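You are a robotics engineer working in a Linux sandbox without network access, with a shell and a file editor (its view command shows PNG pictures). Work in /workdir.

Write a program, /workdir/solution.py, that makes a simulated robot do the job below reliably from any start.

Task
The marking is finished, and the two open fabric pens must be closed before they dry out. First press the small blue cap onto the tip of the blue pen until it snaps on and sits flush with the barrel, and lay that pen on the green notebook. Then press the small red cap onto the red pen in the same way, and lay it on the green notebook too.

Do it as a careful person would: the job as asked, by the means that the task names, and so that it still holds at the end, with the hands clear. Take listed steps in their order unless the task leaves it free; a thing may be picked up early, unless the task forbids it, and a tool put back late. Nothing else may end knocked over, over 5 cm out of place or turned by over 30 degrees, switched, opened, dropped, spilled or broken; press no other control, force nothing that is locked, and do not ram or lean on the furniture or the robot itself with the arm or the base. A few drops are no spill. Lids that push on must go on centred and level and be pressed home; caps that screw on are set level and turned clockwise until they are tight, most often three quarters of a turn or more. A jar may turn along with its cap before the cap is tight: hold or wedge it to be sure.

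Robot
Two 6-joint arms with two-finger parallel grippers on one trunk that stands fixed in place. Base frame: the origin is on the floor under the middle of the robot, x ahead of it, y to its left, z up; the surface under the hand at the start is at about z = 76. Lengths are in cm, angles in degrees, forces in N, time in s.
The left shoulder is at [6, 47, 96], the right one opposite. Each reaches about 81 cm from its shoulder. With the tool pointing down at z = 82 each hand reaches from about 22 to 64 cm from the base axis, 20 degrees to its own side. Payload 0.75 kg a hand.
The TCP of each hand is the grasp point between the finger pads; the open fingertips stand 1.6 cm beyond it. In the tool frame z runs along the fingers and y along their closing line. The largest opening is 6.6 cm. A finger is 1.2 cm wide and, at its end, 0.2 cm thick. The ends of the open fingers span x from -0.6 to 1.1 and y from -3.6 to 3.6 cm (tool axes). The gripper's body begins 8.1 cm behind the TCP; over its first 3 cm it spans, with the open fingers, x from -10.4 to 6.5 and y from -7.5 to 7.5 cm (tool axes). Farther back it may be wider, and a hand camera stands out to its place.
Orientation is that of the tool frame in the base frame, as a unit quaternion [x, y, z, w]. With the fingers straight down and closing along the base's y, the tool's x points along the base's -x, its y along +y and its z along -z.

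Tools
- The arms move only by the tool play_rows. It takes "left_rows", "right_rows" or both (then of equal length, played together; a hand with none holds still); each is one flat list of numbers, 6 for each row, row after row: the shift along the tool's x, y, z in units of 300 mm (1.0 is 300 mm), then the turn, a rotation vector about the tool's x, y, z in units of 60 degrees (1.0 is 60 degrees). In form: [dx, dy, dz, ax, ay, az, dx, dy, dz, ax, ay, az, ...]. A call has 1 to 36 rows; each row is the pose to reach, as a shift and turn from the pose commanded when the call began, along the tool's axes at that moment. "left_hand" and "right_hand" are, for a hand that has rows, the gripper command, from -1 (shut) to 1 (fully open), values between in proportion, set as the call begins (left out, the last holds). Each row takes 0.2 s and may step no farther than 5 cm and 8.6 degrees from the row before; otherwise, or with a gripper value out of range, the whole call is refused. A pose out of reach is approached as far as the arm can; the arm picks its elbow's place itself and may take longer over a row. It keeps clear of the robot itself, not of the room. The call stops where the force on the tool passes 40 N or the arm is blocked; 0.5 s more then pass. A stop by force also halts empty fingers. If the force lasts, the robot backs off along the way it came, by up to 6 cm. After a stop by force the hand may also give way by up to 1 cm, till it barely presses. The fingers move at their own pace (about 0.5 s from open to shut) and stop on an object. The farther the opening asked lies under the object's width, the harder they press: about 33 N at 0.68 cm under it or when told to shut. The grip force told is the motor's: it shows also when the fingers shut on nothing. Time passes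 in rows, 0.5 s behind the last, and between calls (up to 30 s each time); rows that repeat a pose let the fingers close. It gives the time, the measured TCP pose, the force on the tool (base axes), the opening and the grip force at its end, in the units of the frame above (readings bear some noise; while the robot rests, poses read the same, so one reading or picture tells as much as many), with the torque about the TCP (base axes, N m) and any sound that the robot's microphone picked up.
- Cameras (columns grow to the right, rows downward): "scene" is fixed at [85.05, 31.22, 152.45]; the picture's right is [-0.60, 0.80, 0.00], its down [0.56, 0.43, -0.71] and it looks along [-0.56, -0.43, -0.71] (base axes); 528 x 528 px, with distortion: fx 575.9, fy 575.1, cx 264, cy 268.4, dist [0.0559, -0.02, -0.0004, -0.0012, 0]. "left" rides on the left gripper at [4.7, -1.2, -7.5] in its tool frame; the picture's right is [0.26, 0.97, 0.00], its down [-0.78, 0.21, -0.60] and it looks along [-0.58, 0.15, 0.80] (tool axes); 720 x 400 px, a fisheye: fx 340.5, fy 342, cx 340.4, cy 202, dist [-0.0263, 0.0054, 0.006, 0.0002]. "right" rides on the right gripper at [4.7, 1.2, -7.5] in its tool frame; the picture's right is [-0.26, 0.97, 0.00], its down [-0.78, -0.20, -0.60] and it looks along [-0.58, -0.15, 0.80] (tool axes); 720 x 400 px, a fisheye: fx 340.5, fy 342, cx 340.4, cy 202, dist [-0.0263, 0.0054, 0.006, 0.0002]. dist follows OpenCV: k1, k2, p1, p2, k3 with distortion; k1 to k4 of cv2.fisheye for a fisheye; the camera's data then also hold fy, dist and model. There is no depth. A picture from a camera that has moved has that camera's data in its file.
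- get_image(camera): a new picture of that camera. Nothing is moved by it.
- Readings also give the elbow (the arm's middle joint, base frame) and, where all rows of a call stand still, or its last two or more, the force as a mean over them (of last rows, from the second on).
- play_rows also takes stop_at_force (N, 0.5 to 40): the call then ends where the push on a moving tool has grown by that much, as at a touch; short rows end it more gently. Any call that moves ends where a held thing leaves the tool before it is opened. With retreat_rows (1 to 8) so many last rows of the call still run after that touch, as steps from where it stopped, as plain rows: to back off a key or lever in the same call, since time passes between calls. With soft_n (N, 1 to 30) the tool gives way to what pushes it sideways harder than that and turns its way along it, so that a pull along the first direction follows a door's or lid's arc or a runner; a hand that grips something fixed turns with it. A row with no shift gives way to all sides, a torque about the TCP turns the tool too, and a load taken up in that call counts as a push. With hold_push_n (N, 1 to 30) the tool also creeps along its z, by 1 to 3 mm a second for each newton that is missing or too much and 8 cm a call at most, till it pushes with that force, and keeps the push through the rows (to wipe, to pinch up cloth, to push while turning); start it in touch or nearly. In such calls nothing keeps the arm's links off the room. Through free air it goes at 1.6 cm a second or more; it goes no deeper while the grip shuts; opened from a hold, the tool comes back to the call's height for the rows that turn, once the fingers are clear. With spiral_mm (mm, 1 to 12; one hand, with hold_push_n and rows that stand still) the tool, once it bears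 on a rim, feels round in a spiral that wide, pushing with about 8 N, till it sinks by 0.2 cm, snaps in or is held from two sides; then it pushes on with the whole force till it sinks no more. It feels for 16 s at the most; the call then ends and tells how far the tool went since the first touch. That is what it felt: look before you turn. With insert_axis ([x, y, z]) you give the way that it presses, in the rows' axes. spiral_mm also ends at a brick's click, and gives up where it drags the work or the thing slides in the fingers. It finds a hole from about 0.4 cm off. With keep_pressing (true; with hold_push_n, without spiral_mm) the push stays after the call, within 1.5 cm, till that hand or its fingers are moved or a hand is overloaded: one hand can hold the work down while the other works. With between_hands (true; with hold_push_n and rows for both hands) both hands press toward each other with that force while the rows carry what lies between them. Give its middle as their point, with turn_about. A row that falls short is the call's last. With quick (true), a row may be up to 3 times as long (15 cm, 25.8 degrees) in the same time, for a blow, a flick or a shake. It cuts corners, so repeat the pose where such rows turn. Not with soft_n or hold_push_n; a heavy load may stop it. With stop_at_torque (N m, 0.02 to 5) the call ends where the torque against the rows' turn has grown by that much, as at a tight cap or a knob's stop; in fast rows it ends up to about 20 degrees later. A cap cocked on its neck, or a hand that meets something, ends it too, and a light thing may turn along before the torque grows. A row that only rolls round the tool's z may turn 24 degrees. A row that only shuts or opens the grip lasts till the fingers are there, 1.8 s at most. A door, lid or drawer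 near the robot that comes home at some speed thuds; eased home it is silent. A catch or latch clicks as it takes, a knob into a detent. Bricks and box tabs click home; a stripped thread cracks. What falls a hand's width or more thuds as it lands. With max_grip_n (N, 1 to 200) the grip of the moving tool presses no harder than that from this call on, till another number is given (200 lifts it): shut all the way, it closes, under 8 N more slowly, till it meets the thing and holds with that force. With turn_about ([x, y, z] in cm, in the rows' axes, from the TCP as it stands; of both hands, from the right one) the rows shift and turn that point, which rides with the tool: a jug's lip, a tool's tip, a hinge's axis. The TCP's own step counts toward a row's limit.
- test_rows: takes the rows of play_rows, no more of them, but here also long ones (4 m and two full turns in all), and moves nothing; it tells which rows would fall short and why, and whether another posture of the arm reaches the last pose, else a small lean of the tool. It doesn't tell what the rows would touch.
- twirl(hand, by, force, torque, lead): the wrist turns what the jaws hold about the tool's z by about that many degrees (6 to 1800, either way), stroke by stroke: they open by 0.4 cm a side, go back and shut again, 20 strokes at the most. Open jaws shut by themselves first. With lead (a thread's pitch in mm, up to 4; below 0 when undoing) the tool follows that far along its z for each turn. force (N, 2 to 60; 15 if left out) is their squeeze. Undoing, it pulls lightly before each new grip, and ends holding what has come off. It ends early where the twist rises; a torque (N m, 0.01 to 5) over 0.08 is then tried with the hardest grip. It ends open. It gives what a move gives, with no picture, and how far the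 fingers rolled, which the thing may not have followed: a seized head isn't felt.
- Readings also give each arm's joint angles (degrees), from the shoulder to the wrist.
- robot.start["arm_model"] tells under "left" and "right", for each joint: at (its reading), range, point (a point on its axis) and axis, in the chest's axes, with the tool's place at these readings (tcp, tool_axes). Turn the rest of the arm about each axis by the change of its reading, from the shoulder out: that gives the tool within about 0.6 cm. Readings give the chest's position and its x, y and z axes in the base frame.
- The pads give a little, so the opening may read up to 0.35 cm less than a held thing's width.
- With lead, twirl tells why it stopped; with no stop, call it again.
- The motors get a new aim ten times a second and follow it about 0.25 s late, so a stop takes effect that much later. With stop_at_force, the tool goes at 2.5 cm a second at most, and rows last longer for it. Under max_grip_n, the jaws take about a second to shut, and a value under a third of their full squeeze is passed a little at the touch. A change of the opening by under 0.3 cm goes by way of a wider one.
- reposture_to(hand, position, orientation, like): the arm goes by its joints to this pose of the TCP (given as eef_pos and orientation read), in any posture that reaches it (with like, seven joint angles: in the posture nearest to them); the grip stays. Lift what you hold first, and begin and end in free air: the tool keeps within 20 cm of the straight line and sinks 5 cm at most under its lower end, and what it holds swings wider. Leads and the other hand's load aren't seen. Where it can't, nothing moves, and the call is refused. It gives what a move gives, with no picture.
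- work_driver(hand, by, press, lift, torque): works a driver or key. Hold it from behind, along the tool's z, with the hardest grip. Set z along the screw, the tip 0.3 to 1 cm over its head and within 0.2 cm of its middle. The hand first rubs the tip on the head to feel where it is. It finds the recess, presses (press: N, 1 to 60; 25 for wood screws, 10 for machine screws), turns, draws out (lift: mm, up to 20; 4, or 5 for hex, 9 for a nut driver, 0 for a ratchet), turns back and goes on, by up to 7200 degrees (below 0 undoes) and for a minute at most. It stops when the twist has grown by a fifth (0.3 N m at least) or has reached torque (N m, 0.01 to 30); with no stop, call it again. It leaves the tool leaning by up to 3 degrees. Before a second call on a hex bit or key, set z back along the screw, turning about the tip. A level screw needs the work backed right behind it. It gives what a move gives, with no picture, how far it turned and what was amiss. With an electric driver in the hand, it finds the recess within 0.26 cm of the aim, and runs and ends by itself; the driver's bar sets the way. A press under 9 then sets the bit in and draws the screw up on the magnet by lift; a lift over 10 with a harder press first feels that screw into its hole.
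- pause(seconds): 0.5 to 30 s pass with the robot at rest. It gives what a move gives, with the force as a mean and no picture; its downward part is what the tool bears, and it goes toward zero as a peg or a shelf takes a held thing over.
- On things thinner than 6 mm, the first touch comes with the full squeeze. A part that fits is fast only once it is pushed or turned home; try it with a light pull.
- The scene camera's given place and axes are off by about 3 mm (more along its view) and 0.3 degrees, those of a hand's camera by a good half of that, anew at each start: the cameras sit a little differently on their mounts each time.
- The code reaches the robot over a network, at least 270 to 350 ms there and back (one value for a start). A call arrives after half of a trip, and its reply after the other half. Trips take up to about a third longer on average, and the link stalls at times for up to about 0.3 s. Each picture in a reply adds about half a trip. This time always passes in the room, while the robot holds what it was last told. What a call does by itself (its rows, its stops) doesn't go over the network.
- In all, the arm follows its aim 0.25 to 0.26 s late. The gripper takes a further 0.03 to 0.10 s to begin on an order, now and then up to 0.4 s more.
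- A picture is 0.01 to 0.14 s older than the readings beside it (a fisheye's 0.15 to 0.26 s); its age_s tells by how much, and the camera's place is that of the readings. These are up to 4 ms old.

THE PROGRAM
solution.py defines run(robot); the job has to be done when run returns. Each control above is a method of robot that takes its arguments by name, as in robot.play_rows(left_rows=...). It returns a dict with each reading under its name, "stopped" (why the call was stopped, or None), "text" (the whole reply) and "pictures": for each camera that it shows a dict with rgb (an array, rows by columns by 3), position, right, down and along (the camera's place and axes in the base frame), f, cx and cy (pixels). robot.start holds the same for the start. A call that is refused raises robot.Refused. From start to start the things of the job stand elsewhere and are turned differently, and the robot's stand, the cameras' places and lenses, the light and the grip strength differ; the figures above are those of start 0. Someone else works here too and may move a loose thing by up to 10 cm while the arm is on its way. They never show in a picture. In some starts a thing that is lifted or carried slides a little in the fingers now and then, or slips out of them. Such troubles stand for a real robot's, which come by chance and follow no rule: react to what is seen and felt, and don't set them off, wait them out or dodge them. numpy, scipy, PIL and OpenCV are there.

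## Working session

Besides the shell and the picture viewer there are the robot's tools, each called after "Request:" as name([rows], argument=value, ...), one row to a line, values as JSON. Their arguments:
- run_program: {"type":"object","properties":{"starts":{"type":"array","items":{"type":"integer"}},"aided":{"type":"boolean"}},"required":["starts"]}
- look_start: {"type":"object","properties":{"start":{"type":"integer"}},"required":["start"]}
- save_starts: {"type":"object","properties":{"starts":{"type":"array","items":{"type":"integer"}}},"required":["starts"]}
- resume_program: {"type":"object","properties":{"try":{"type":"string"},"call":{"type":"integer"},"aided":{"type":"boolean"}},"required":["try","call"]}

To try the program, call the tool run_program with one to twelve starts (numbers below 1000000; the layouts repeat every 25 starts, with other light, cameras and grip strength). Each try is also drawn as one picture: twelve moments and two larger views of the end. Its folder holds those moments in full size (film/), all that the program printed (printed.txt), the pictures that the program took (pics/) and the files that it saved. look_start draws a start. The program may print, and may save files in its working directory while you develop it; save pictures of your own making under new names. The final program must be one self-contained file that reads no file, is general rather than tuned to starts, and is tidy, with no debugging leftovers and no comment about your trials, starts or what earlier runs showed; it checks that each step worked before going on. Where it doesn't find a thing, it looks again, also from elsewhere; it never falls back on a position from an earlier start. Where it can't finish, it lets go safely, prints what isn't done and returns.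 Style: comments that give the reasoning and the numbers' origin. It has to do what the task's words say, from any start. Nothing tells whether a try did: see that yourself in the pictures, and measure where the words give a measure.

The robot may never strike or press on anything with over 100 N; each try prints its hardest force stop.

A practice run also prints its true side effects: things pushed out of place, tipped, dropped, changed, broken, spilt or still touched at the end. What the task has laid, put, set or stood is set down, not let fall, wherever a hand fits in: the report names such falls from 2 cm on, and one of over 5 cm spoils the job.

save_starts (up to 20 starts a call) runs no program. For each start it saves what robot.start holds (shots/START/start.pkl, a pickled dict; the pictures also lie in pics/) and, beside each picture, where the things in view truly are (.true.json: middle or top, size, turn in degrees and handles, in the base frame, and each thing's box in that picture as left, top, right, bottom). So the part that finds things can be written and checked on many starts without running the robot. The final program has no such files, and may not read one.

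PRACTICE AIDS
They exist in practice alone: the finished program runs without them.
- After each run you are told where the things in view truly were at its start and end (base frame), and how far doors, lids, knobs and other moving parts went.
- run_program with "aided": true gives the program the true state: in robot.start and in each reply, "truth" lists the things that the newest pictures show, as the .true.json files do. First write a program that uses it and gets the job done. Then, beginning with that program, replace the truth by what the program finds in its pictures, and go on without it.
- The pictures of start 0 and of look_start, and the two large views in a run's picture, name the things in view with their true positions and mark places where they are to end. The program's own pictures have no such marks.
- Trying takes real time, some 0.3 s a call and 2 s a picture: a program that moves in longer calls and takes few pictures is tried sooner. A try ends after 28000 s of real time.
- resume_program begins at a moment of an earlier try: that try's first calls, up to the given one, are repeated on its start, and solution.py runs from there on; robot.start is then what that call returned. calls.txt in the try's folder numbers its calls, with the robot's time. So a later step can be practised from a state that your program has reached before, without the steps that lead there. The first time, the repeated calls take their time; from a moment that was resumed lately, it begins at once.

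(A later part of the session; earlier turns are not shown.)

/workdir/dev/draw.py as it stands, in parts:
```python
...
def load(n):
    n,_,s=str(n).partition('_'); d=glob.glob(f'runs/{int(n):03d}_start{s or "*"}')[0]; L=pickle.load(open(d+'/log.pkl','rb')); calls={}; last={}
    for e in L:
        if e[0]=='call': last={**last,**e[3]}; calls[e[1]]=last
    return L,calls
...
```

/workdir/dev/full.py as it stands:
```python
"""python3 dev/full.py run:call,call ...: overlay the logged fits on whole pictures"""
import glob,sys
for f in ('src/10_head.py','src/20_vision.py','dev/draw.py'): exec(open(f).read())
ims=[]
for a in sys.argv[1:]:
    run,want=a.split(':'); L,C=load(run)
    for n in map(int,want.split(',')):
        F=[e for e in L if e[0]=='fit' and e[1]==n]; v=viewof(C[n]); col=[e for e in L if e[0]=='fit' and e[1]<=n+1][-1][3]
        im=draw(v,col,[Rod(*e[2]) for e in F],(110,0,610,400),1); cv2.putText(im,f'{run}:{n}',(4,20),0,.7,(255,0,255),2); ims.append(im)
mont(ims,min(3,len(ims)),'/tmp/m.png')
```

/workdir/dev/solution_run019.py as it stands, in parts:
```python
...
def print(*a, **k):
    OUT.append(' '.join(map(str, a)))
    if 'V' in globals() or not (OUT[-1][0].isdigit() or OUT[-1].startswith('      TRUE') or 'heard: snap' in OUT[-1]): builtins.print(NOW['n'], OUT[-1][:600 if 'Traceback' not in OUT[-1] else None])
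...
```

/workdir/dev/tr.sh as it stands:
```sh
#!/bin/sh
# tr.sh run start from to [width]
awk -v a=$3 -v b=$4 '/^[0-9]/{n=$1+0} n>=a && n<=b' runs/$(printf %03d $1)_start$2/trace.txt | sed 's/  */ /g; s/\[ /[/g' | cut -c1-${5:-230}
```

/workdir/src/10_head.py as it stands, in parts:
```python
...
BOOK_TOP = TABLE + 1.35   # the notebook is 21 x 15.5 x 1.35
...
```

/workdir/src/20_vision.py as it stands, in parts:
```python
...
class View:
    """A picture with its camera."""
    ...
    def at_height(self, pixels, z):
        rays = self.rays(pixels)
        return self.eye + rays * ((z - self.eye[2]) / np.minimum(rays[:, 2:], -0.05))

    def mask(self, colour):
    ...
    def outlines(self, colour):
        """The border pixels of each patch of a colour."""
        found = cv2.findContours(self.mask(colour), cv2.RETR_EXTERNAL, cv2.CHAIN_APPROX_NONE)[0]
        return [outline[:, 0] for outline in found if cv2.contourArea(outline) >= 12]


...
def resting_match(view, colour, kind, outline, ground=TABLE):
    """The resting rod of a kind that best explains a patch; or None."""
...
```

Request:
run_program(starts=[40,41,42,43,44,45,46,47,48,49])

```text
start 40: the program ran to its end; ended at 340 s after 201 calls; force stops 1, the hardest at 40 N; side effects: none; picture: runs/024_start40/film.png
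truly, at the start (base frame, cm): blue fabric pen middle [46.3, 8.7, 76.5], turned -3.0 degrees; notebook middle [55.3, -20.8, 76.7], turned -83.0 degrees; red fabric pen middle [38.3, 8.7, 76.5], turned -3.0 degrees; pen cap middle [36.0, -12.0, 77.7], turned -90.0 degrees; pen cap middle [42.0, -12.0, 77.7], turned -90.0 degrees; pattern weight middle [64.0, 18.5, 77.5], turned -90.0 degrees; pocket welt piece middle [72.0, -17.0, 76.1], its own corners [[63.0, -12.0, 76.0], [63.0, -22.0, 76.0], [81.0, -22.0, 76.1], [81.0, -12.0, 76.0]], 100% lying open
truly, at the end (base frame, cm): blue fabric pen middle [54.8, -22.6, 77.9], turned -64.0 degrees; notebook middle [55.4, -20.7, 76.7], turned -83.0 degrees; red fabric pen middle [54.2, -19.1, 77.9], turned -66.0 degrees; pen cap middle [59.9, -20.0, 78.0], turned -65.0 degrees; pen cap middle [59.5, -16.7, 78.0], turned -67.0 degrees; pattern weight middle [64.0, 18.5, 77.5], turned -90.0 degrees
89    !! 89 ['stopped in row 3 (right hand): the force on the tool passed its limit at 40 N (the readings are from after the stop); the commanded pose is now the measured one']
199 Both pens are capped and lie on the notebook.

start 41: the program ran to its end; ended at 355 s after 219 calls; force stops 1, the hardest at 40 N; side effects: none; picture: runs/024_start41/film.png
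truly, at the start (base frame, cm): blue fabric pen middle [41.3, 13.7, 76.5], turned -3.0 degrees; notebook middle [51.4, -15.4, 76.7], turned -77.0 degrees; red fabric pen middle [33.3, 13.7, 76.5], turned -3.0 degrees; pen cap middle [37.0, -7.0, 77.7], turned -90.0 degrees; pen cap middle [31.0, -7.0, 77.7], turned -90.0 degrees; pocket welt piece middle [67.0, -12.0, 76.1], its own corners [[58.0, -7.0, 76.0], [58.0, -17.0, 76.0], [76.0, -17.0, 76.1], [76.0, -7.0, 76.0]], 100% lying open; pattern weight middle [59.0, 23.5, 77.5], turned -90.0 degrees
truly, at the end (base frame, cm): blue fabric pen middle [52.3, -18.1, 77.9], turned -63.0 degrees; notebook middle [51.7, -15.1, 76.7], turned -76.0 degrees; red fabric pen middle [51.4, -14.6, 77.9], turned -64.0 degrees; pattern weight middle [59.0, 23.5, 77.5], turned -90.0 degrees; pen cap middle [57.4, -15.4, 78.0], turned -63.0 degrees; pen cap middle [56.6, -12.1, 78.0], turned -65.0 degrees; pattern weight middle [66.5, 23.7, 77.5], turned -70.0 degrees
116 Trying again: the red cap is not where it was seen.
194    !! 194 ['stopped in row 1 (right hand): the force on the tool passed its limit at 40 N (the readings are from after the stop); the commanded pose is now the measured one']
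194 Trying again: the right arm was stopped on its way.
217 Both pens are capped and lie on the notebook.

start 42: the program ran to its end; ended at 359 s after 212 calls; force stops 0; side effects: none; picture: runs/024_start42/film.png
truly, at the start (base frame, cm): blue fabric pen middle [41.3, 13.7, 76.5], turned -3.0 degrees; notebook middle [49.0, -18.2, 76.7], turned -90.0 degrees; red fabric pen middle [33.3, 13.7, 76.5], turned -3.0 degrees; pen cap middle [37.0, -7.0, 77.7], turned -90.0 degrees; pen cap middle [31.0, -7.0, 77.7], turned -90.0 degrees; pattern weight middle [59.0, 23.5, 77.5], turned -90.0 degrees; pattern weight middle [66.5, 23.7, 77.5], turned -70.0 degrees; pattern weight middle [74.0, 23.3, 77.5], turned -50.0 degrees; pocket welt piece middle [67.0, -12.0, 76.1], its own corners [[58.0, -7.0, 76.0], [58.0, -17.0, 76.0], [76.0, -17.0, 76.1], [76.0, -7.0, 76.0]], 100% lying open
truly, at the end (base frame, cm): blue fabric pen middle [48.6, -20.4, 77.9], turned -77.0 degrees; notebook middle [49.1, -18.1, 76.7], turned -90.0 degrees; red fabric pen middle [48.5, -16.4, 77.9], turned -77.0 degrees; pen cap middle [54.2, -19.1, 78.0], turned -77.0 degrees; pen cap middle [54.2, -15.1, 78.0], turned -80.0 degrees; pattern weight middle [66.5, 23.7, 77.5], turned -70.0 degrees
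122 Trying again: the red cap is not where it was seen.
210 Both pens are capped and lie on the notebook.

start 43: the program ran to its end; ended at 574 s after 339 calls; force stops 0; side effects: none; picture: runs/024_start43/film.png
truly, at the start (base frame, cm): blue fabric pen middle [46.3, 8.7, 76.5], turned -3.0 degrees; notebook middle [60.6, -19.4, 76.7], turned -78.0 degrees; red fabric pen middle [38.3, 8.7, 76.5], turned -3.0 degrees; pen cap middle [36.0, -12.0, 77.7], turned -90.0 degrees; pen cap middle [42.0, -12.0, 77.7], turned -90.0 degrees; pattern weight middle [64.0, 18.5, 77.5], turned -90.0 degrees; pattern weight middle [71.5, 18.7, 77.5], turned -70.0 degrees
truly, at the end (base frame, cm): blue fabric pen middle [59.0, -22.2, 77.9], turned -35.0 degrees; notebook middle [60.2, -19.6, 76.7], turned -78.0 degrees; red fabric pen middle [58.5, -18.2, 77.9], turned 118.0 degrees; pen cap middle [64.1, -19.5, 78.0], turned -63.0 degrees; pen cap middle [63.7, -15.6, 78.0], turned -64.0 degrees; pattern weight middle [64.0, 18.5, 77.5], turned -90.0 degrees
5 Trying again: the blue pen is not before the left hand.
8 Trying again: the blue pen is not where it was seen.
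150 Trying again: the left hand has lost what it held.
164 Trying again: the left hand has lost what it held.
195 Trying again: the pen has slid in the fingers.
337 Both pens are capped and lie on the notebook.

start 44: the program ran to its end; ended at 349 s after 208 calls; force stops 0; side effects: none; picture: runs/024_start44/film.png
truly, at the start (base frame, cm): blue fabric pen middle [41.3, 13.7, 76.5], turned -3.0 degrees; notebook middle [51.3, -13.9, 76.7], turned 82.0 degrees; red fabric pen middle [33.3, 13.7, 76.5], turned -3.0 degrees; pen cap middle [37.0, -7.0, 77.7], turned -90.0 degrees; pen cap middle [31.0, -7.0, 77.7], turned -90.0 degrees; pocket welt piece middle [67.0, -12.0, 76.1], its own corners [[58.0, -7.0, 76.0], [58.0, -17.0, 76.0], [76.0, -17.0, 76.1], [76.0, -7.0, 76.0]], 100% lying open; pattern weight middle [59.0, 23.5, 77.5], turned -90.0 degrees; pattern weight middle [66.5, 23.7, 77.5], turned -70.0 degrees
truly, at the end (base frame, cm): blue fabric pen middle [49.5, -11.6, 77.9], turned -114.0 degrees; notebook middle [51.2, -14.0, 76.7], turned 82.0 degrees; red fabric pen middle [49.3, -15.5, 77.9], turned -113.0 degrees; pen cap middle [54.6, -17.7, 78.0], turned -113.0 degrees; pen cap middle [54.9, -13.8, 78.0], turned -113.0 degrees; pattern weight middle [66.5, 23.7, 77.5], turned -70.0 degrees
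206 Both pens are capped and lie on the notebook.

start 45: the program ran to its end; ended at 342 s after 197 calls; force stops 0; side effects: none; picture: runs/024_start45/film.png
truly, at the start (base frame, cm): blue fabric pen middle [41.3, 13.7, 76.5], turned -3.0 degrees; notebook middle [40.5, -20.4, 76.6], turned -178.0 degrees; red fabric pen middle [33.3, 13.7, 76.5], turned -3.0 degrees; pen cap middle [31.0, -7.0, 77.7], turned -90.0 degrees; pen cap middle [37.0, -7.0, 77.7], turned -90.0 degrees; pattern weight middle [59.0, 23.5, 77.5], turned -90.0 degrees; pattern weight middle [66.5, 23.7, 77.5], turned -70.0 degrees; pattern weight middle [74.0, 23.3, 77.5], turned -50.0 degrees; pocket welt piece middle [67.0, -12.0, 76.1], its own corners [[58.0, -7.0, 76.0], [58.0, -17.0, 76.0], [76.0, -17.0, 76.1], [76.0, -7.0, 76.0]], 100% lying open
truly, at the end (base frame, cm): blue fabric pen middle [33.3, -25.4, 77.9], turned 12.0 degrees; notebook middle [32.6, -24.4, 76.6], turned 179.0 degrees; red fabric pen middle [29.7, -25.3, 77.9], turned 13.0 degrees; pen cap middle [32.0, -19.8, 77.9], turned 12.0 degrees; pen cap middle [28.5, -19.6, 77.9], turned 12.0 degrees; pattern weight middle [59.0, 23.5, 77.5], turned -90.0 degrees; pattern weight middle [66.5, 23.7, 77.5], turned -70.0 degrees
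195 Both pens are capped and lie on the notebook.

start 46: the program ran to its end; ended at 327 s after 200 calls; force stops 0; side effects: none; picture: runs/024_start46/film.png
truly, at the start (base frame, cm): blue fabric pen middle [41.3, 8.7, 76.5], turned -3.0 degrees; notebook middle [51.4, -20.8, 76.7], turned 99.0 degrees; red fabric pen middle [33.3, 8.7, 76.5], turned -3.0 degrees; pen cap middle [37.0, -12.0, 77.7], turned -90.0 degrees; pen cap middle [31.0, -12.0, 77.7], turned -90.0 degrees; pattern weight middle [59.0, 18.5, 77.5], turned -90.0 degrees; pocket welt piece middle [67.0, -17.0, 76.1], its own corners [[58.0, -12.0, 76.0], [58.0, -22.0, 76.0], [76.0, -22.0, 76.1], [76.0, -12.0, 76.0]], 100% lying open; pattern weight middle [66.5, 18.7, 77.5], turned -70.0 degrees
truly, at the end (base frame, cm): blue fabric pen middle [50.9, -23.1, 77.9], turned -75.0 degrees; notebook middle [51.6, -20.7, 76.7], turned 99.0 degrees; red fabric pen middle [50.5, -19.3, 77.9], turned -69.0 degrees; pen cap middle [56.2, -20.8, 78.0], turned -70.0 degrees; pen cap middle [55.9, -17.2, 78.0], turned -69.0 degrees; pattern weight middle [59.0, 18.5, 77.5], turned -90.0 degrees; pattern weight middle [66.5, 18.7, 77.5], turned -70.0 degrees
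198 Both pens are capped and lie on the notebook.

start 47: the program ran to its end; ended at 346 s after 209 calls; force stops 0; side effects: none; picture: runs/024_start47/film.png
truly, at the start (base frame, cm): blue fabric pen middle [41.3, 3.7, 76.5], turned -3.0 degrees; notebook middle [51.6, -24.2, 76.7], turned 76.0 degrees; red fabric pen middle [33.3, 3.7, 76.5], turned -3.0 degrees; pen cap middle [37.0, -17.0, 77.7], turned -90.0 degrees; pen cap middle [31.0, -17.0, 77.7], turned -90.0 degrees; pattern weight middle [59.0, 13.5, 77.5], turned -90.0 degrees; pocket welt piece middle [67.0, -22.0, 76.1], its own corners [[58.0, -17.0, 76.0], [58.0, -27.0, 76.0], [76.0, -27.0, 76.1], [76.0, -17.0, 76.0]], 100% lying open; pattern weight middle [66.5, 13.7, 77.5], turned -70.0 degrees
truly, at the end (base frame, cm): blue fabric pen middle [52.7, -20.9, 77.9], turned -119.0 degrees; notebook middle [51.6, -24.2, 76.7], turned 77.0 degrees; red fabric pen middle [51.6, -24.8, 77.9], turned -121.0 degrees; pen cap middle [56.6, -27.7, 78.0], turned -121.0 degrees; pen cap middle [57.7, -23.7, 78.0], turned -120.0 degrees; pattern weight middle [59.0, 13.5, 77.5], turned -90.0 degrees
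102 Trying again: the red pen is not before the left hand.
207 Both pens are capped and lie on the notebook.

start 48: the program ran to its end; ended at 354 s after 221 calls; force stops 0; side effects: none; picture: runs/024_start48/film.png
truly, at the start (base frame, cm): blue fabric pen middle [41.3, 18.7, 76.5], turned -3.0 degrees; notebook middle [48.0, -4.9, 76.6], turned -3.0 degrees; red fabric pen middle [33.3, 18.7, 76.5], turned -3.0 degrees; pen cap middle [31.0, -2.0, 77.7], turned -90.0 degrees; pen cap middle [37.0, -2.0, 77.7], turned -90.0 degrees; pattern weight middle [59.0, 28.5, 77.5], turned -90.0 degrees; pattern weight middle [66.5, 28.7, 77.5], turned -70.0 degrees; pattern weight middle [74.0, 28.3, 77.5], turned -50.0 degrees; pocket welt piece middle [67.0, -7.0, 76.1], its own corners [[58.0, -2.0, 76.0], [58.0, -12.0, 76.0], [76.0, -12.0, 76.1], [76.0, -2.0, 76.0]], 100% lying open
truly, at the end (base frame, cm): blue fabric pen middle [46.2, -5.6, 77.9], turned 14.0 degrees; notebook middle [48.0, -4.9, 76.6], turned -3.0 degrees; red fabric pen middle [50.7, -5.5, 77.9], turned -2.0 degrees; pen cap middle [44.7, 0.0, 78.0], turned 14.0 degrees; pen cap middle [50.8, 0.3, 78.0], turned -2.0 degrees; pattern weight middle [66.5, 28.7, 77.5], turned -70.0 degrees
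206 Trying again: the red capped is not where it was seen.
209 Trying again: the red capped is not where it was seen.
219 Both pens are capped and lie on the notebook.

start 49: the program ran to its end; ended at 450 s after 297 calls; force stops 0; side effects: none; picture: runs/024_start49/film.png
truly, at the start (base frame, cm): blue fabric pen middle [46.3, 8.7, 76.5], turned -3.0 degrees; notebook middle [56.2, -22.1, 76.7], turned 86.0 degrees; red fabric pen middle [38.3, 8.7, 76.5], turned -3.0 degrees; pen cap middle [36.0, -12.0, 77.7], turned -90.0 degrees; pen cap middle [42.0, -12.0, 77.7], turned -90.0 degrees; pattern weight middle [64.0, 18.5, 77.5], turned -90.0 degrees; pocket welt piece middle [72.0, -17.0, 76.1], its own corners [[63.0, -12.0, 76.0], [63.0, -22.0, 76.0], [81.0, -22.0, 76.1], [81.0, -12.0, 76.0]], 100% lying open; pattern weight middle [71.5, 18.7, 77.5], turned -70.0 degrees
truly, at the end (base frame, cm): blue fabric pen middle [54.6, -21.4, 77.9], turned -117.0 degrees; notebook middle [56.1, -22.3, 76.7], turned 86.0 degrees; red fabric pen middle [54.7, -25.7, 77.9], turned -117.0 degrees; pen cap middle [59.8, -28.2, 78.0], turned -117.0 degrees; pen cap middle [59.8, -23.9, 78.0], turned -117.0 degrees; pattern weight middle [64.0, 18.5, 77.5], turned -90.0 degrees
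202 Trying again: the red capped is not where it was seen.
205 Trying again: the red capped is not where it was seen.
217 Trying again: the red capped is not where it was seen.
239 Trying again: the red capped is not where it was seen.
261 Trying again: the red capped is not where it was seen.
283 Trying again: the red capped is not where it was seen.
295 Both pens are capped and lie on the notebook.
```

```bash
cd /workdir && cp solution.py dev/solution_run024.py; dev/tr.sh 24 49 190 300 200; dev/tr.sh 24 48 198 222 200; python3 dev/full.py 024_49:202,205,217,239 024_48:206,209
```

```text
192 305s lower right -> True at [54.45 -24.13 79.41] lead [-0.13 -0.17 -0.64]
200 314s set_down right P[53.99 -24.51 78.51]z[0.33 -0.11 -0.94]x[-0.89 0.31 -0.34] -> None 
202 316s resting_rods view202 red capped [56.01 -24.65 78.87] 14 -> [] 
202 316s lies_on_book right RAISED Setback('the red capped is not where it was seen')
Trying again: the red capped is not where it was seen.
203 316s resting_rods view203 red capped [41.73 -12.17 77.66] 65 -> [capped[54.4 -26.08 77.61][0.9 -0.43 0.06]] 
205 319s resting_rods view205 red capped [54.4 -26.08 77.61] 14 -> [] 
205 319s lies_on_book right RAISED Setback('the red capped is not where it was seen')
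Trying again: the red capped is not where it was seen.
206 319s resting_rods view206 red capped [41.73 -12.17 77.66] 65 -> [capped[54.39 -26.08 77.61][0.9 -0.43 0.06]] 
209 324s resting_rods view209 red capped [41.73 -12.17 77.66] 65 -> [capped[54.41 -26.07 77.62][0.9 -0.43 0.06]] 
211 327s overlook right [27.86 -20.95 96.01] -> view211 
211 327s resting_rods view211 red capped [41.73 -12.17 77.66] 65 -> [] 
213 329s overlook right [36.22 -11. 96.01] -> view213 
213 329s resting_rods view213 red capped [41.73 -12.17 77.66] 65 -> [capped[65.4 -27.11 76.49][0.92 -0.39 -0.06]] 
215 334s resting_rods view215 red capped [65.4 -27.11 76.49] 14 -> [capped[57.16 -26.8 78.01][-0.92 0.38 -0.01]] 
217 336s resting_rods view217 red capped [56.47 -26.51 78. ] 14 -> [] 
217 336s lies_on_book right RAISED Setback('the red capped is not where it was seen')
Trying again: the red capped is not where it was seen.
218 336s resting_rods view218 red capped [41.73 -12.17 77.66] 65 -> [capped[53.87 -26.4 76.23][0.91 -0.41 0.11]] 
221 342s resting_rods view221 red capped [41.73 -12.17 77.66] 65 -> [capped[54.41 -26.07 77.62][0.9 -0.43 0.06]] 
223 344s overlook right [27.86 -20.95 96.01] -> view223 
223 344s resting_rods view223 red capped [41.73 -12.17 77.66] 65 -> [] 
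225 346s overlook right [36.22 -11. 96.01] -> view225 
225 346s resting_rods view225 red capped [41.73 -12.17 77.66] 65 -> [] 
227 349s overlook right [45.86 0.49 96.01] -> view227 
227 349s resting_rods view227 red capped [41.73 -12.17 77.66] 65 -> [] 
229 352s overlook right [14.81 -14.16 96.01] -> view229 
229 352s resting_rods view229 red capped [41.73 -12.17 77.66] 65 -> [] 
231 354s overlook right [18.17 -1.6 96.01] -> view231 
231 354s resting_rods view231 red capped [41.73 -12.17 77.66] 65 -> [] 
233 357s overlook right [22.06 12.89 96.01] -> view233 
233 357s resting_rods view233 red capped [41.73 -12.17 77.66] 65 -> [] 
235 361s overlook right [37.96 -35.37 96.01] -> view235 
235 361s resting_rods view235 red capped [41.73 -12.17 77.66] 65 -> [] 
237 363s overlook right [50.18 -30.93 96.01] -> view237 
237 363s resting_rods view237 red capped [41.73 -12.17 77.66] 65 -> [capped[55.06 -25.75 77.09][0.94 -0.33 0.01]] 
239 367s resting_rods view239 red capped [55.06 -25.75 77.09] 14 -> [] 
239 367s lies_on_book right RAISED Setback('the red capped is not where it was seen')
Trying again: the red capped is not where it was seen.
240 367s resting_rods view240 red capped [41.73 -12.17 77.66] 65 -> [capped[54.4 -26.08 77.61][0.9 -0.43 0.06]] 
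243 372s resting_rods view243 red capped [41.73 -12.17 77.66] 65 -> [capped[54.41 -26.07 77.62][0.9 -0.43 0.06]] 
245 374s overlook right [27.86 -20.95 96.01] -> view245 
245 374s resting_rods view245 red capped [41.73 -12.17 77.66] 65 -> [] 
247 377s overlook right [36.22 -11. 96.01] -> view247 
247 377s resting_rods view247 red capped [41.73 -12.17 77.66] 65 -> [] 
249 379s overlook right [45.86 0.49 96.01] -> view249 
249 379s resting_rods view249 red capped [41.73 -12.17 77.66] 65 -> [] 
251 382s overlook right [14.81 -14.16 96.01] -> view251 
251 382s resting_rods view251 red capped [41.73 -12.17 77.66] 65 -> [] 
253 385s overlook right [18.17 -1.6 96.01] -> view253 
253 385s resting_rods view253 red capped [41.73 -12.17 77.66] 65 -> [] 
255 387s overlook right [22.06 12.89 96.01] -> view255 
255 387s resting_rods view255 red capped [41.73 -12.17 77.66] 65 -> [] 
257 391s overlook right [37.96 -35.37 96.01] -> view257 
257 391s resting_rods view257 red capped [41.73 -12.17 77.66] 65 -> [] 
259 394s overlook right [50.18 -30.93 96.01] -> view259 
259 394s resting_rods view259 red capped [41.73 -12.17 77.66] 65 -> [capped[54.99 -25.76 77.17][0.94 -0.34 0.03]] 
261 398s resting_rods view261 red capped [54.99 -25.76 77.17] 14 -> [] 
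261 398s lies_on_book right RAISED Setback('the red capped is not where it was seen')
Trying again: the red capped is not where it was seen.
262 398s resting_rods view262 red capped [41.73 -12.17 77.66] 65 -> [capped[54.4 -26.08 77.61][0.9 -0.43 0.06]] 
265 403s resting_rods view265 red capped [41.73 -12.17 77.66] 65 -> [capped[54.41 -26.07 77.62][0.9 -0.43 0.06]] 
267 405s overlook right [27.86 -20.95 96.01] -> view267 
267 405s resting_rods view267 red capped [41.73 -12.17 77.66] 65 -> [] 
269 408s overlook right [36.22 -11. 96.01] -> view269 
269 408s resting_rods view269 red capped [41.73 -12.17 77.66] 65 -> [] 
271 410s overlook right [45.86 0.49 96.01] -> view271 
271 410s resting_rods view271 red capped [41.73 -12.17 77.66] 65 -> [] 
273 414s overlook right [14.81 -14.16 96.01] -> view273 
273 414s resting_rods view273 red capped [41.73 -12.17 77.66] 65 -> [] 
275 416s overlook right [18.17 -1.6 96.01] -> view275 
275 416s resting_rods view275 red capped [41.73 -12.17 77.66] 65 -> [] 
277 418s overlook right [22.06 12.89 96.01] -> view277 
277 418s resting_rods view277 red capped [41.73 -12.17 77.66] 65 -> [] 
279 422s overlook right [37.96 -35.37 96.01] -> view279 
279 422s resting_rods view279 red capped [41.73 -12.17 77.66] 65 -> [] 
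281 425s overlook right [50.18 -30.93 96.01] -> view281 
281 425s resting_rods view281 red capped [41.73 -12.17 77.66] 65 -> [capped[54.98 -25.8 77.23][0.94 -0.34 0.02]] 
283 428s resting_rods view283 red capped [54.98 -25.8 77.23] 14 -> [] 
283 428s lies_on_book right RAISED Setback('the red capped is not where it was seen')
Trying again: the red capped is not where it was seen.
284 428s resting_rods view284 red capped [41.73 -12.17 77.66] 65 -> [capped[54.4 -26.08 77.62][0.9 -0.43 0.06]] 
287 434s resting_rods view287 red capped [41.73 -12.17 77.66] 65 -> [capped[54.41 -26.07 77.62][0.9 -0.43 0.06]] 
289 436s overlook right [27.86 -20.95 96.01] -> view289 
289 436s resting_rods view289 red capped [41.73 -12.17 77.66] 65 -> [] 
291 439s overlook right [36.22 -11. 96.01] -> view291 
291 439s resting_rods view291 red capped [41.73 -12.17 77.66] 65 -> [capped[60.39 -25.14 76.53][0.92 -0.36 0.14]] 
293 443s resting_rods view293 red capped [60.39 -25.14 76.53] 14 -> [capped[56.58 -26.28 77.59][-0.93 0.35 -0.07]] 
293 443s lies_on_book right -> True 
295 445s resting_rods view295 blue capped [55.92 -21.22 77.54] 14 -> [capped[55.58 -21.24 77.37][0.94 -0.35 0.05]] 
295 445s lies_on_book right -> True 
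Both pens are capped and lie on the notebook.
204 330s set_down right P[51.24 -7.29 78.56]z[0.01 0.35 -0.94]x[-0.03 -0.94 -0.35] -> None 
206 332s resting_rods view206 red capped [51.55 -5.03 78.87] 14 -> [] 
206 332s lies_on_book right RAISED Setback('the red capped is not where it was seen')
Trying again: the red capped is not where it was seen.
207 332s resting_rods view207 red capped [36.91 -2.24 76.49] 65 -> [capped[51.55 -6.78 76.38][-0. 1. 0.05]] 
209 335s resting_rods view209 red capped [51.55 -6.78 76.38] 14 -> [] 
209 335s lies_on_book right RAISED Setback('the red capped is not where it was seen')
Trying again: the red capped is not where it was seen.
210 335s resting_rods view210 red capped [36.91 -2.24 76.49] 65 -> [capped[51.58 -6.79 76.36][-0. 1. 0.04]] 
213 340s resting_rods view213 red capped [36.91 -2.24 76.49] 65 -> [capped[51.61 -6.83 76.34][-0.01 1. 0.05]] 
215 343s overlook right [27.84 -20.94 96. ] -> view215 
215 343s resting_rods view215 red capped [36.91 -2.24 76.49] 65 -> [capped[50.83 -5.31 77.33][0.09 1. -0.01]] 
217 347s resting_rods view217 red capped [50.83 -5.31 77.33] 14 -> [capped[50.88 -4.71 77.66][0.03 1. 0.07]] 
217 347s lies_on_book right -> True 
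219 349s resting_rods view219 blue capped [46.1 -4.47 77.55] 14 -> [capped[46.11 -4.57 77.57][-0.23 0.97 0.08]] 
219 349s lies_on_book right -> True 
Both pens are capped and lie on the notebook.
```

View /tmp/m.png

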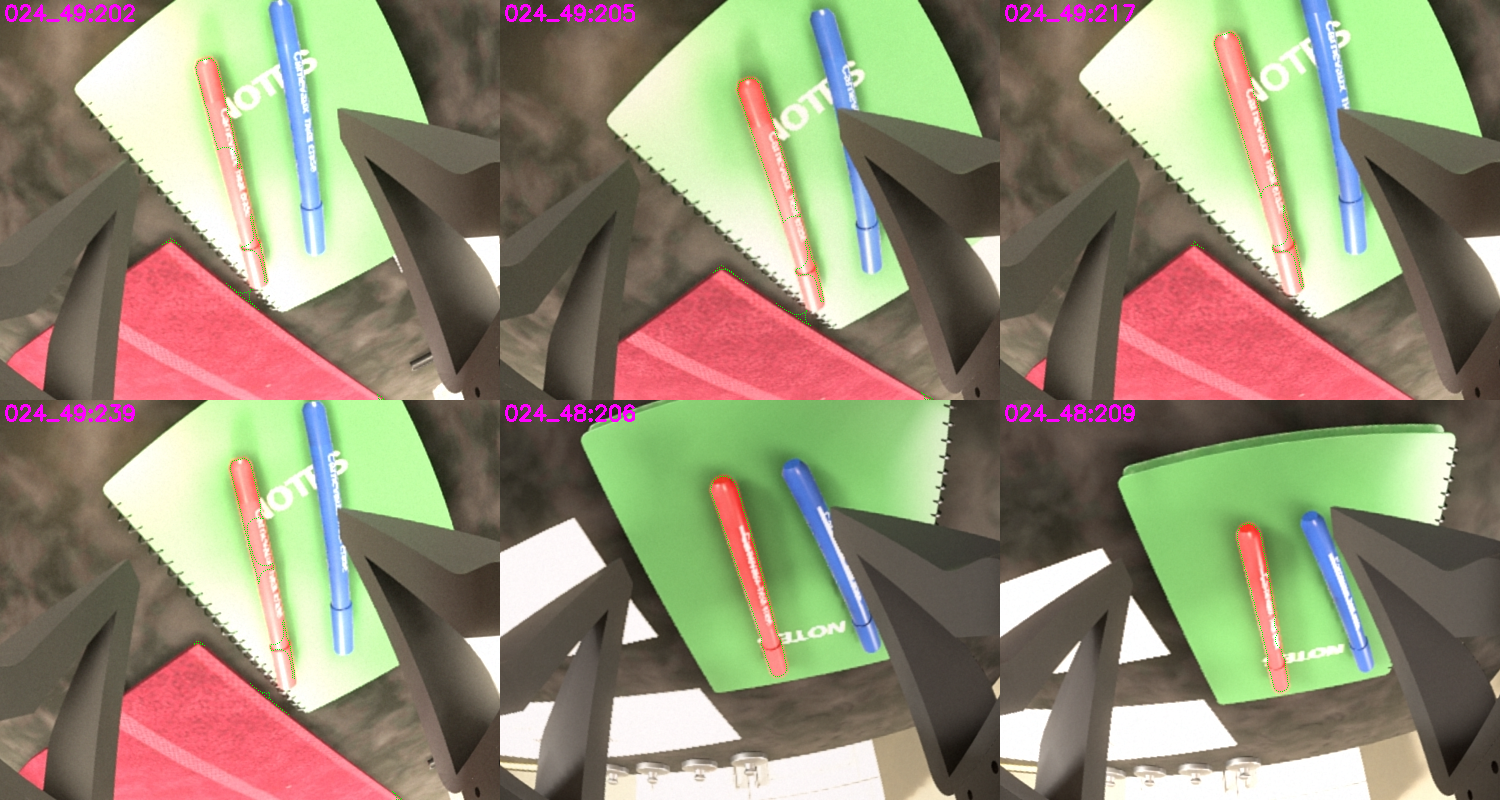

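```bash
cd /workdir && cat dev/full.py; ls dev; cat > dev/masks.py <<'EOF'
# masks.py colour 024_49:202,205 ... -> /tmp/m.png (picture | mask), and the resting matches
import sys,pickle,glob
exec(''.join(open(f).read() for f in sorted(glob.glob('/workdir/src/*.py'))))
np.set_printoptions(precision=2,suppress=True)
colour=sys.argv[1]; kind=sys.argv[2]; ims=[]
for a in sys.argv[3:]:
    r,ns=a.split(':'); r,s=r.split('_')
    L=pickle.load(open(f'/workdir/runs/{r}_start{s}/log.pkl','rb'))
    for n in map(int,ns.split(',')):
        rep=[e[3] for e in L if e[0]=='call' and e[1]==n][0]
        v=View(list(rep['pictures'].values())[0]); m=v.mask(colour)
        im=v.rgb.copy(); im[m>0]=(im[m>0]*0.3+np.array([0,0,0])).astype(np.uint8)
        for o in v.outlines(colour):
            pts=v.at_height(o,BOOK_TOP+.55); mt=resting_match(v,colour,kind,o)
            if len(o)>40: print(a,n,len(o),np.ptp(pts,axis=0),mt and (mt.rod.middle,mt.rod.axis,round(mt.agrees,2),round(mt.filled,2),round(mt.cost,1)))
        im=im[:,110:610] if im.shape[1]==720 else cv2.resize(im,(500,400))
        im=np.ascontiguousarray(im); cv2.putText(im,f'{s}:{n}',(5,20),0,0.7,(255,0,255),2); ims.append(im)
while len(ims)%3: ims.append(ims[0]*0)
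cv2.imwrite('/tmp/m.png',np.vstack([np.hstack(ims[i:i+3]) for i in range(0,len(ims),3)])[...,::-1])
EOF
python3 dev/masks.py red capped 024_49:202,205,217,239 024_48:206,209
```

```text
"""python3 dev/full.py run:call,call ...: overlay the logged fits on whole pictures"""
import glob,sys
for f in ('src/10_head.py','src/20_vision.py','dev/draw.py'): exec(open(f).read())
ims=[]
for a in sys.argv[1:]:
    run,want=a.split(':'); L,C=load(run)
    for n in map(int,want.split(',')):
        F=[e for e in L if e[0]=='fit' and e[1]==n]; v=viewof(C[n]); col=[e for e in L if e[0]=='fit' and e[1]<=n+1][-1][3]
        im=draw(v,col,[Rod(*e[2]) for e in F],(110,0,610,400),1); cv2.putText(im,f'{run}:{n}',(4,20),0,.7,(255,0,255),2); ims.append(im)
mont(ims,min(3,len(ims)),'/tmp/m.png')
base.py
build.sh
calls.py
cam.py
capgrips.py
draw.py
e1.py
e2.py
e3.py
e4.py
e5.py
e6.py
e7.py
e8.py
exp.sh
fine.py
fits.py
fric.py
full.py
green.py
kin.py
lay.py
mkset.py
mock.py
mont.py
press.py
solution_run013.py
solution_run018.py
solution_run019.py
solution_run024.py
st0.py
sub.py
t_capped.py
t_depth.py
t_held.py
t_pair.py
t_reach.py
t_scene.py
tr.sh
trace.py
vision_outline.py
024_49:202,205,217,239 202 78 [4.04 1.17 0.  ] None
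024_49:202,205,217,239 202 152 [5.82 2.32 0.  ] None
024_49:202,205,217,239 202 249 [5.85 2.47 0.  ] None
024_49:202,205,217,239 205 82 [4.11 1.2  0.  ] None
024_49:202,205,217,239 205 70 [2.32 0.96 0.  ] None
024_49:202,205,217,239 205 144 [5.67 2.19 0.  ] None
024_49:202,205,217,239 205 314 [7.39 3.51 0.  ] None
024_49:202,205,217,239 217 189 [6.26 2.38 0.  ] None
024_49:202,205,217,239 217 355 [7.31 3.59 0.  ] None
024_49:202,205,217,239 239 84 [5.17 0.58 0.  ] None
024_49:202,205,217,239 239 136 [4.99 1.89 0.  ] None
024_49:202,205,217,239 239 294 [6.14 3.12 0.  ] None
024_48:206,209 206 418 [ 1.81 17.13  0.  ] None
024_48:206,209 209 350 [ 1.76 17.7   0.  ] None
```

View /tmp/m.png

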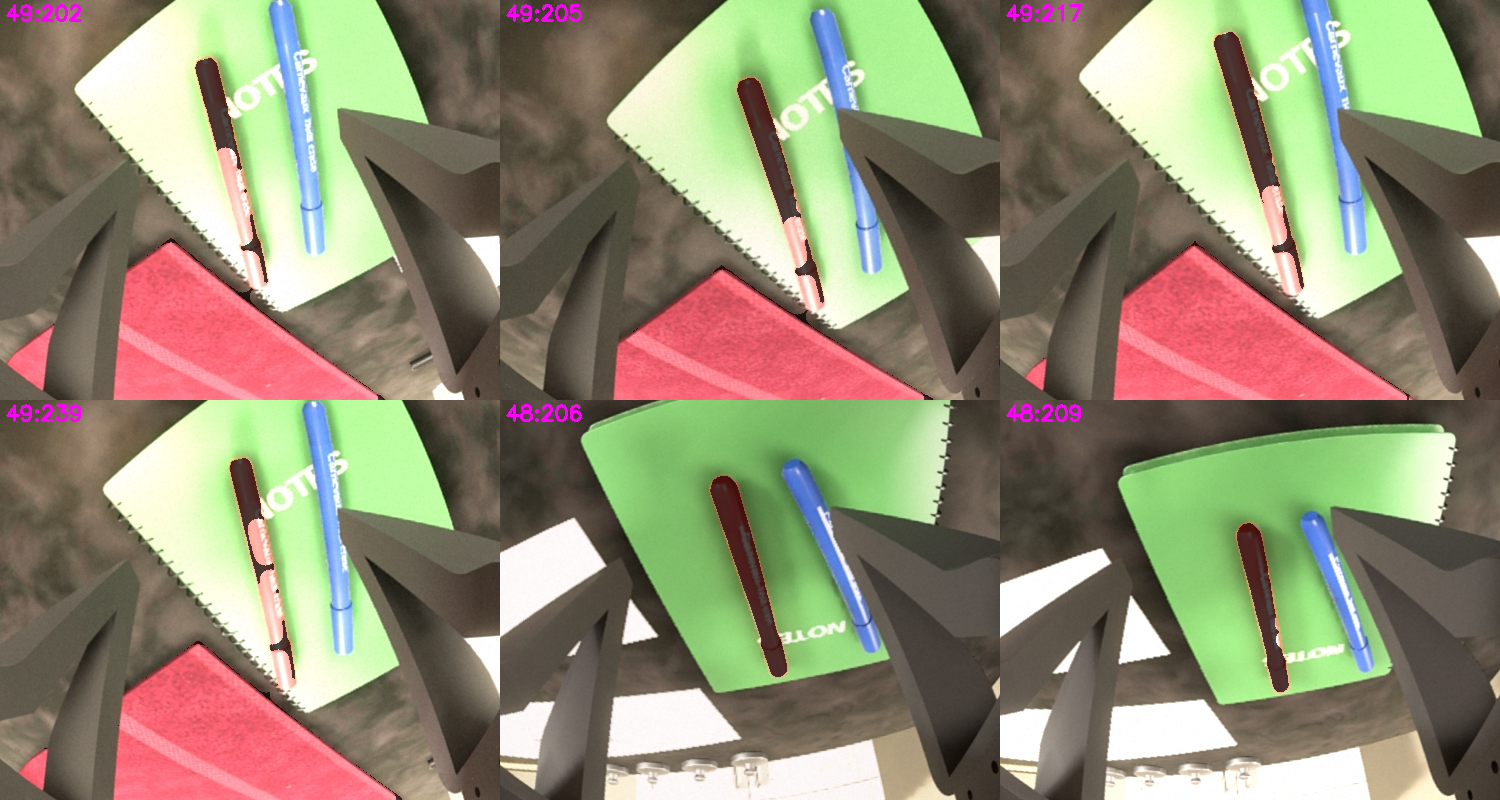

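```bash
cd /workdir && cat > /tmp/p.py <<'EOF'
import sys,pickle,glob
exec(''.join(open(f).read() for f in sorted(glob.glob('/workdir/src/*.py'))))
np.set_printoptions(precision=2,suppress=True)
L=pickle.load(open(f'/workdir/runs/024_start49/log.pkl','rb'))
for n,pts in ((202,[(208,80),(218,130),(228,170),(236,200),(243,230),(255,270),(170,300),(250,350),(120,300)]),(239,[(245,80),(256,135),(268,200),(275,230),(200,300)])):
    rep=[e[3] for e in L if e[0]=='call' and e[1]==n][0]
    v=View(list(rep['pictures'].values())[0])
    rgb = cv2.GaussianBlur(v.rgb.astype(np.float32), (0, 0), 0.9)
    _, green, blue = np.moveaxis(rgb + 1, 2, 0)
    top = rgb.max(axis=2)
    grey = (np.ptp(rgb, axis=2) < 0.35 * top) & (top > 25) & (top < 230)
    cast = np.quantile(np.append((blue / green)[grey], 1), 0.8)
    print(n,'cast',cast)
    for x,y in pts:
        c=rgb[y,x+110]; e=c[0]-max(c[1:]); print((x,y),c,round(e),round((c[2]/cast-c[1])/e,2))
EOF
python3 /tmp/p.py; dev/tr.sh 24 41 186 200 220; dev/tr.sh 24 43 135 200 220
```

```text
202 cast 0.8609493732452392
(208, 80) [254.15 187.55 173.48] 67 0.21
(218, 130) [254.26 181.14 169.04] 73 0.21
(228, 170) [254.27 194.84 182.28] 59 0.28
(236, 200) [254.75 222.07 207.58] 33 0.58
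(243, 230) [254.85 238.41 225.5 ] 16 1.43
(255, 270) [254.82 249.55 244.88] 5 6.62
(170, 300) [252.01 104.24 119.57] 132 0.26
(250, 350) [254.35 104.91 121.14] 133 0.27
(120, 300) [118.22  94.15  79.54] 24 -0.07
239 cast 0.8589181542396546
(245, 80) [254.51 158.74 148.36] 96 0.15
(256, 135) [254.46 177.36 166.99] 77 0.22
(268, 200) [254.51 212.5  200.45] 42 0.5
(275, 230) [254.98 235.45 223.68] 20 1.28
(200, 300) [239.02  95.21 109.07] 130 0.24
194 321s lower right RAISED Stop('the right arm was stopped on its way')
194 321s set_down right P[49.86 -14.79 78.7 ]z[0.3 0.16 -0.94]x[-0.84 -0.43 -0.34] RAISED Stop('the right arm was stopped on its way')
Trying again: the right arm was stopped on its way.
195 321s held_match view195 capped[-1.19 0. 1.23][-0.94 0. 0.34] -> [capped[-1.27 -0.02 1.34][-0.95 -0. 0.32] a1.00 f0.92 c41.4, False] gain 1.1
195 321s laying_pose right -> P[49.86 -14.79 78.7 ]z[0.3 0.16 -0.94]x[-0.84 -0.43 -0.34] 
198 325s held_match view198 capped[-1.19 0. 1.23][-0.94 0. 0.34] -> [capped[-1.29 0.02 1.32][-0.95 -0. 0.31] a1.00 f0.91 c39.9, False] gain 1.3
199 325s laying_pose right -> P[49.86 -14.79 78.7 ]z[0.3 0.16 -0.94]x[-0.84 -0.43 -0.34] 
136 230s resting_rods view136 blue capped [60.36 -21.73 78.72] 14 -> [capped[59.84 -21.65 77.39][0.89 0.46 0.05]] 
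136 230s lies_on_book right -> True 
139 237s resting_rods view139 red pen [37.38 8.53 76.46] 14 -> [pen[38.25 8.28 76.14][0.02 1. -0.03]] 
140 241s settle left P[38.29 10.53 79.49]z[0. 0. -1.]x[-0.02 -1. 0. ] -> None at [38.58 10.17 79.69] lead [-0.17 0.13 -0.7 ]
141 241s sight left pen[38.25 8.28 76.14][0.02 1. -0.03] 0.60 0.30 -> [pen[38.33 8.5 76.06][0.02 1. -0.02], True, [39.78 5.41 87.18]] a1.00 f0.99
142 244s settle left P[38.37 10.75 78.92]z[0. 0. -1.]x[-0.02 -1. 0. ] -> None at [38.3 10.72 78.96] lead [-0.1 0.16 -0.75]
148 252s lower left -> True at [38.42 10.61 77.45] lead [-0.1 0.16 -0.75]
149 254s grip left pen[38.33 8.5 76.06][0.02 1. -0.02] -> None held pen[2.13 0. 1.41][-1. 0. 0.01] w0.9
Trying again: the left hand has lost what it held.
151 255s resting_rods view151 red pen [41.04 -12.29 77.66] 65 -> [pen[36.13 9.4 76.44][0.03 1. 0.02]] 
153 258s resting_rods view153 red pen [36.13 9.4 76.44] 14 -> [pen[36.97 9.18 76.21][-0. 1. -0.02]] 
154 261s settle left P[36.96 11.43 79.57]z[0. 0. -1.]x[0. -1. 0.] -> None at [37.03 11.46 79.48] lead [-0.17 0.13 -0.66]
155 261s sight left pen[36.97 9.18 76.21][-0. 1. -0.02] 0.60 0.30 -> [pen[37.05 9.37 76.11][-0.01 1. -0.02], True, [38.33 6.73 86.96]] a1.00 f1.00
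156 264s settle left P[37.04 11.62 78.97]z[0. 0. -1.]x[0.01 -1. 0. ] -> None at [36.96 11.64 79. ] lead [-0.09 0.11 -0.69]
162 272s lower left -> True at [37.07 11.51 77.46] lead [-0.09 0.11 -0.69]
163 274s grip left pen[37.05 9.37 76.11][-0.01 1. -0.02] -> None held pen[2.16 0. 1.36][-1. 0. 0.01] w0.93
Trying again: the left hand has lost what it held.
165 276s resting_rods view165 red pen [41.04 -12.29 77.66] 65 -> [pen[36.05 11.05 76.45][0.1 0.99 0.02]] 
167 278s resting_rods view167 red pen [36.05 11.05 76.45] 14 -> [pen[36.86 10.74 76.21][0.06 1. -0.02]] 
168 282s settle left P[36.99 12.98 79.56]z[0. 0. -1.]x[-0.06 -1. 0. ] -> None at [37. 13.02 79.57] lead [-0.11 0.07 -0.7 ]
169 282s sight left pen[36.86 10.74 76.21][0.06 1. -0.02] 0.60 0.30 -> [pen[36.96 10.92 76.14][0.06 1. -0.02], True, [38.02 8.22 87.01]] a1.00 f1.00
170 285s settle left P[37.09 13.17 79. ]z[0. 0. -1.]x[-0.06 -1. 0. ] -> None at [37.15 13. 79.12] lead [-0.17 0.24 -0.82]
177 294s lower left -> True at [37.19 12.97 77.46] lead [-0.17 0.24 -0.82]
178 296s grip left pen[36.96 10.92 76.14][0.06 1. -0.02] -> None held pen[2.04 0. 1.34][-1. 0. 0.01] w0.9
180 298s held_match view180 pen[2.04 0. 1.34][-1. 0. 0.01] -> [pen[1.96 -0.03 1.35][-1. -0. 0.01] a1.00 f0.99 c56.1, False] gain -9.9
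181 298s held_match view181 pen[2.04 0. 1.34][-1. 0. 0.01] -> [pen[1.95 -0.05 1.33][-1. -0. 0.01] a1.00 f0.99 c65.7, False] gain 0.4
183 303s resting_rods view183 red cap [35.01 -12.3 77.64] 14 -> [cap[36.26 -11.39 77.72][0. -0.01 1. ]] 
184 307s settle right P[36.28 -11.38 81.79]z[0.22 0.26 -0.94]x[-0.61 -0.72 -0.34] -> None at [36.33 -11.51 81.83] lead [-0.09 -0.15 -0.62]
185 307s sight right cap[36.26 -11.39 77.72][0. -0.01 1. ] 0.60 0.30 -> [cap[36.09 -11.6 77.67][0.01 -0.02 1. ], True, [30.75 -15.99 87.27]] a1.00 f1.00
186 310s settle right P[36.1 -11.6 79.23]z[0.22 0.26 -0.94]x[-0.61 -0.72 -0.34] -> None at [36.03 -11.68 79.05] lead [-0.02 -0.06 -0.44]
187 312s grip right cap[36.09 -11.6 77.67][0.01 -0.02 1. ] -> None held cap[0.44 0. 1.3 ][-0.34 0. -0.94] w1.17
190 316s held_match view190 cap[0.44 0. 1.3 ][-0.34 0. -0.94] -> [cap[0.36 0.06 1.24][-0.34 0. -0.94] a1.00 f0.90 c49.1, False] gain 0.2
193 324s held_match view193 pen[2.04 0. 1.34][-1. 0. 0.01] -> [pen[1.97 0.08 2.22][-0.92 0.01 -0.39] a0.97 f0.90 c95.3, True] gain 22.7
Trying again: the pen has slid in the fingers.
196 328s held_match view196 pen[1.97 0.08 2.22][-0.92 0.01 -0.39] -> [pen[1.9 0.09 2.35][-0.91 0.01 -0.42] a0.96 f0.92 c97.4, False] gain 1.3
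199 338s settle right P[42.06 -11.69 81.57]z[0.24 0.24 -0.94]x[-0.67 -0.66 -0.34] -> None at [42.25 -11.42 81.97] lead [-0.21 -0.33 -0.84]
```

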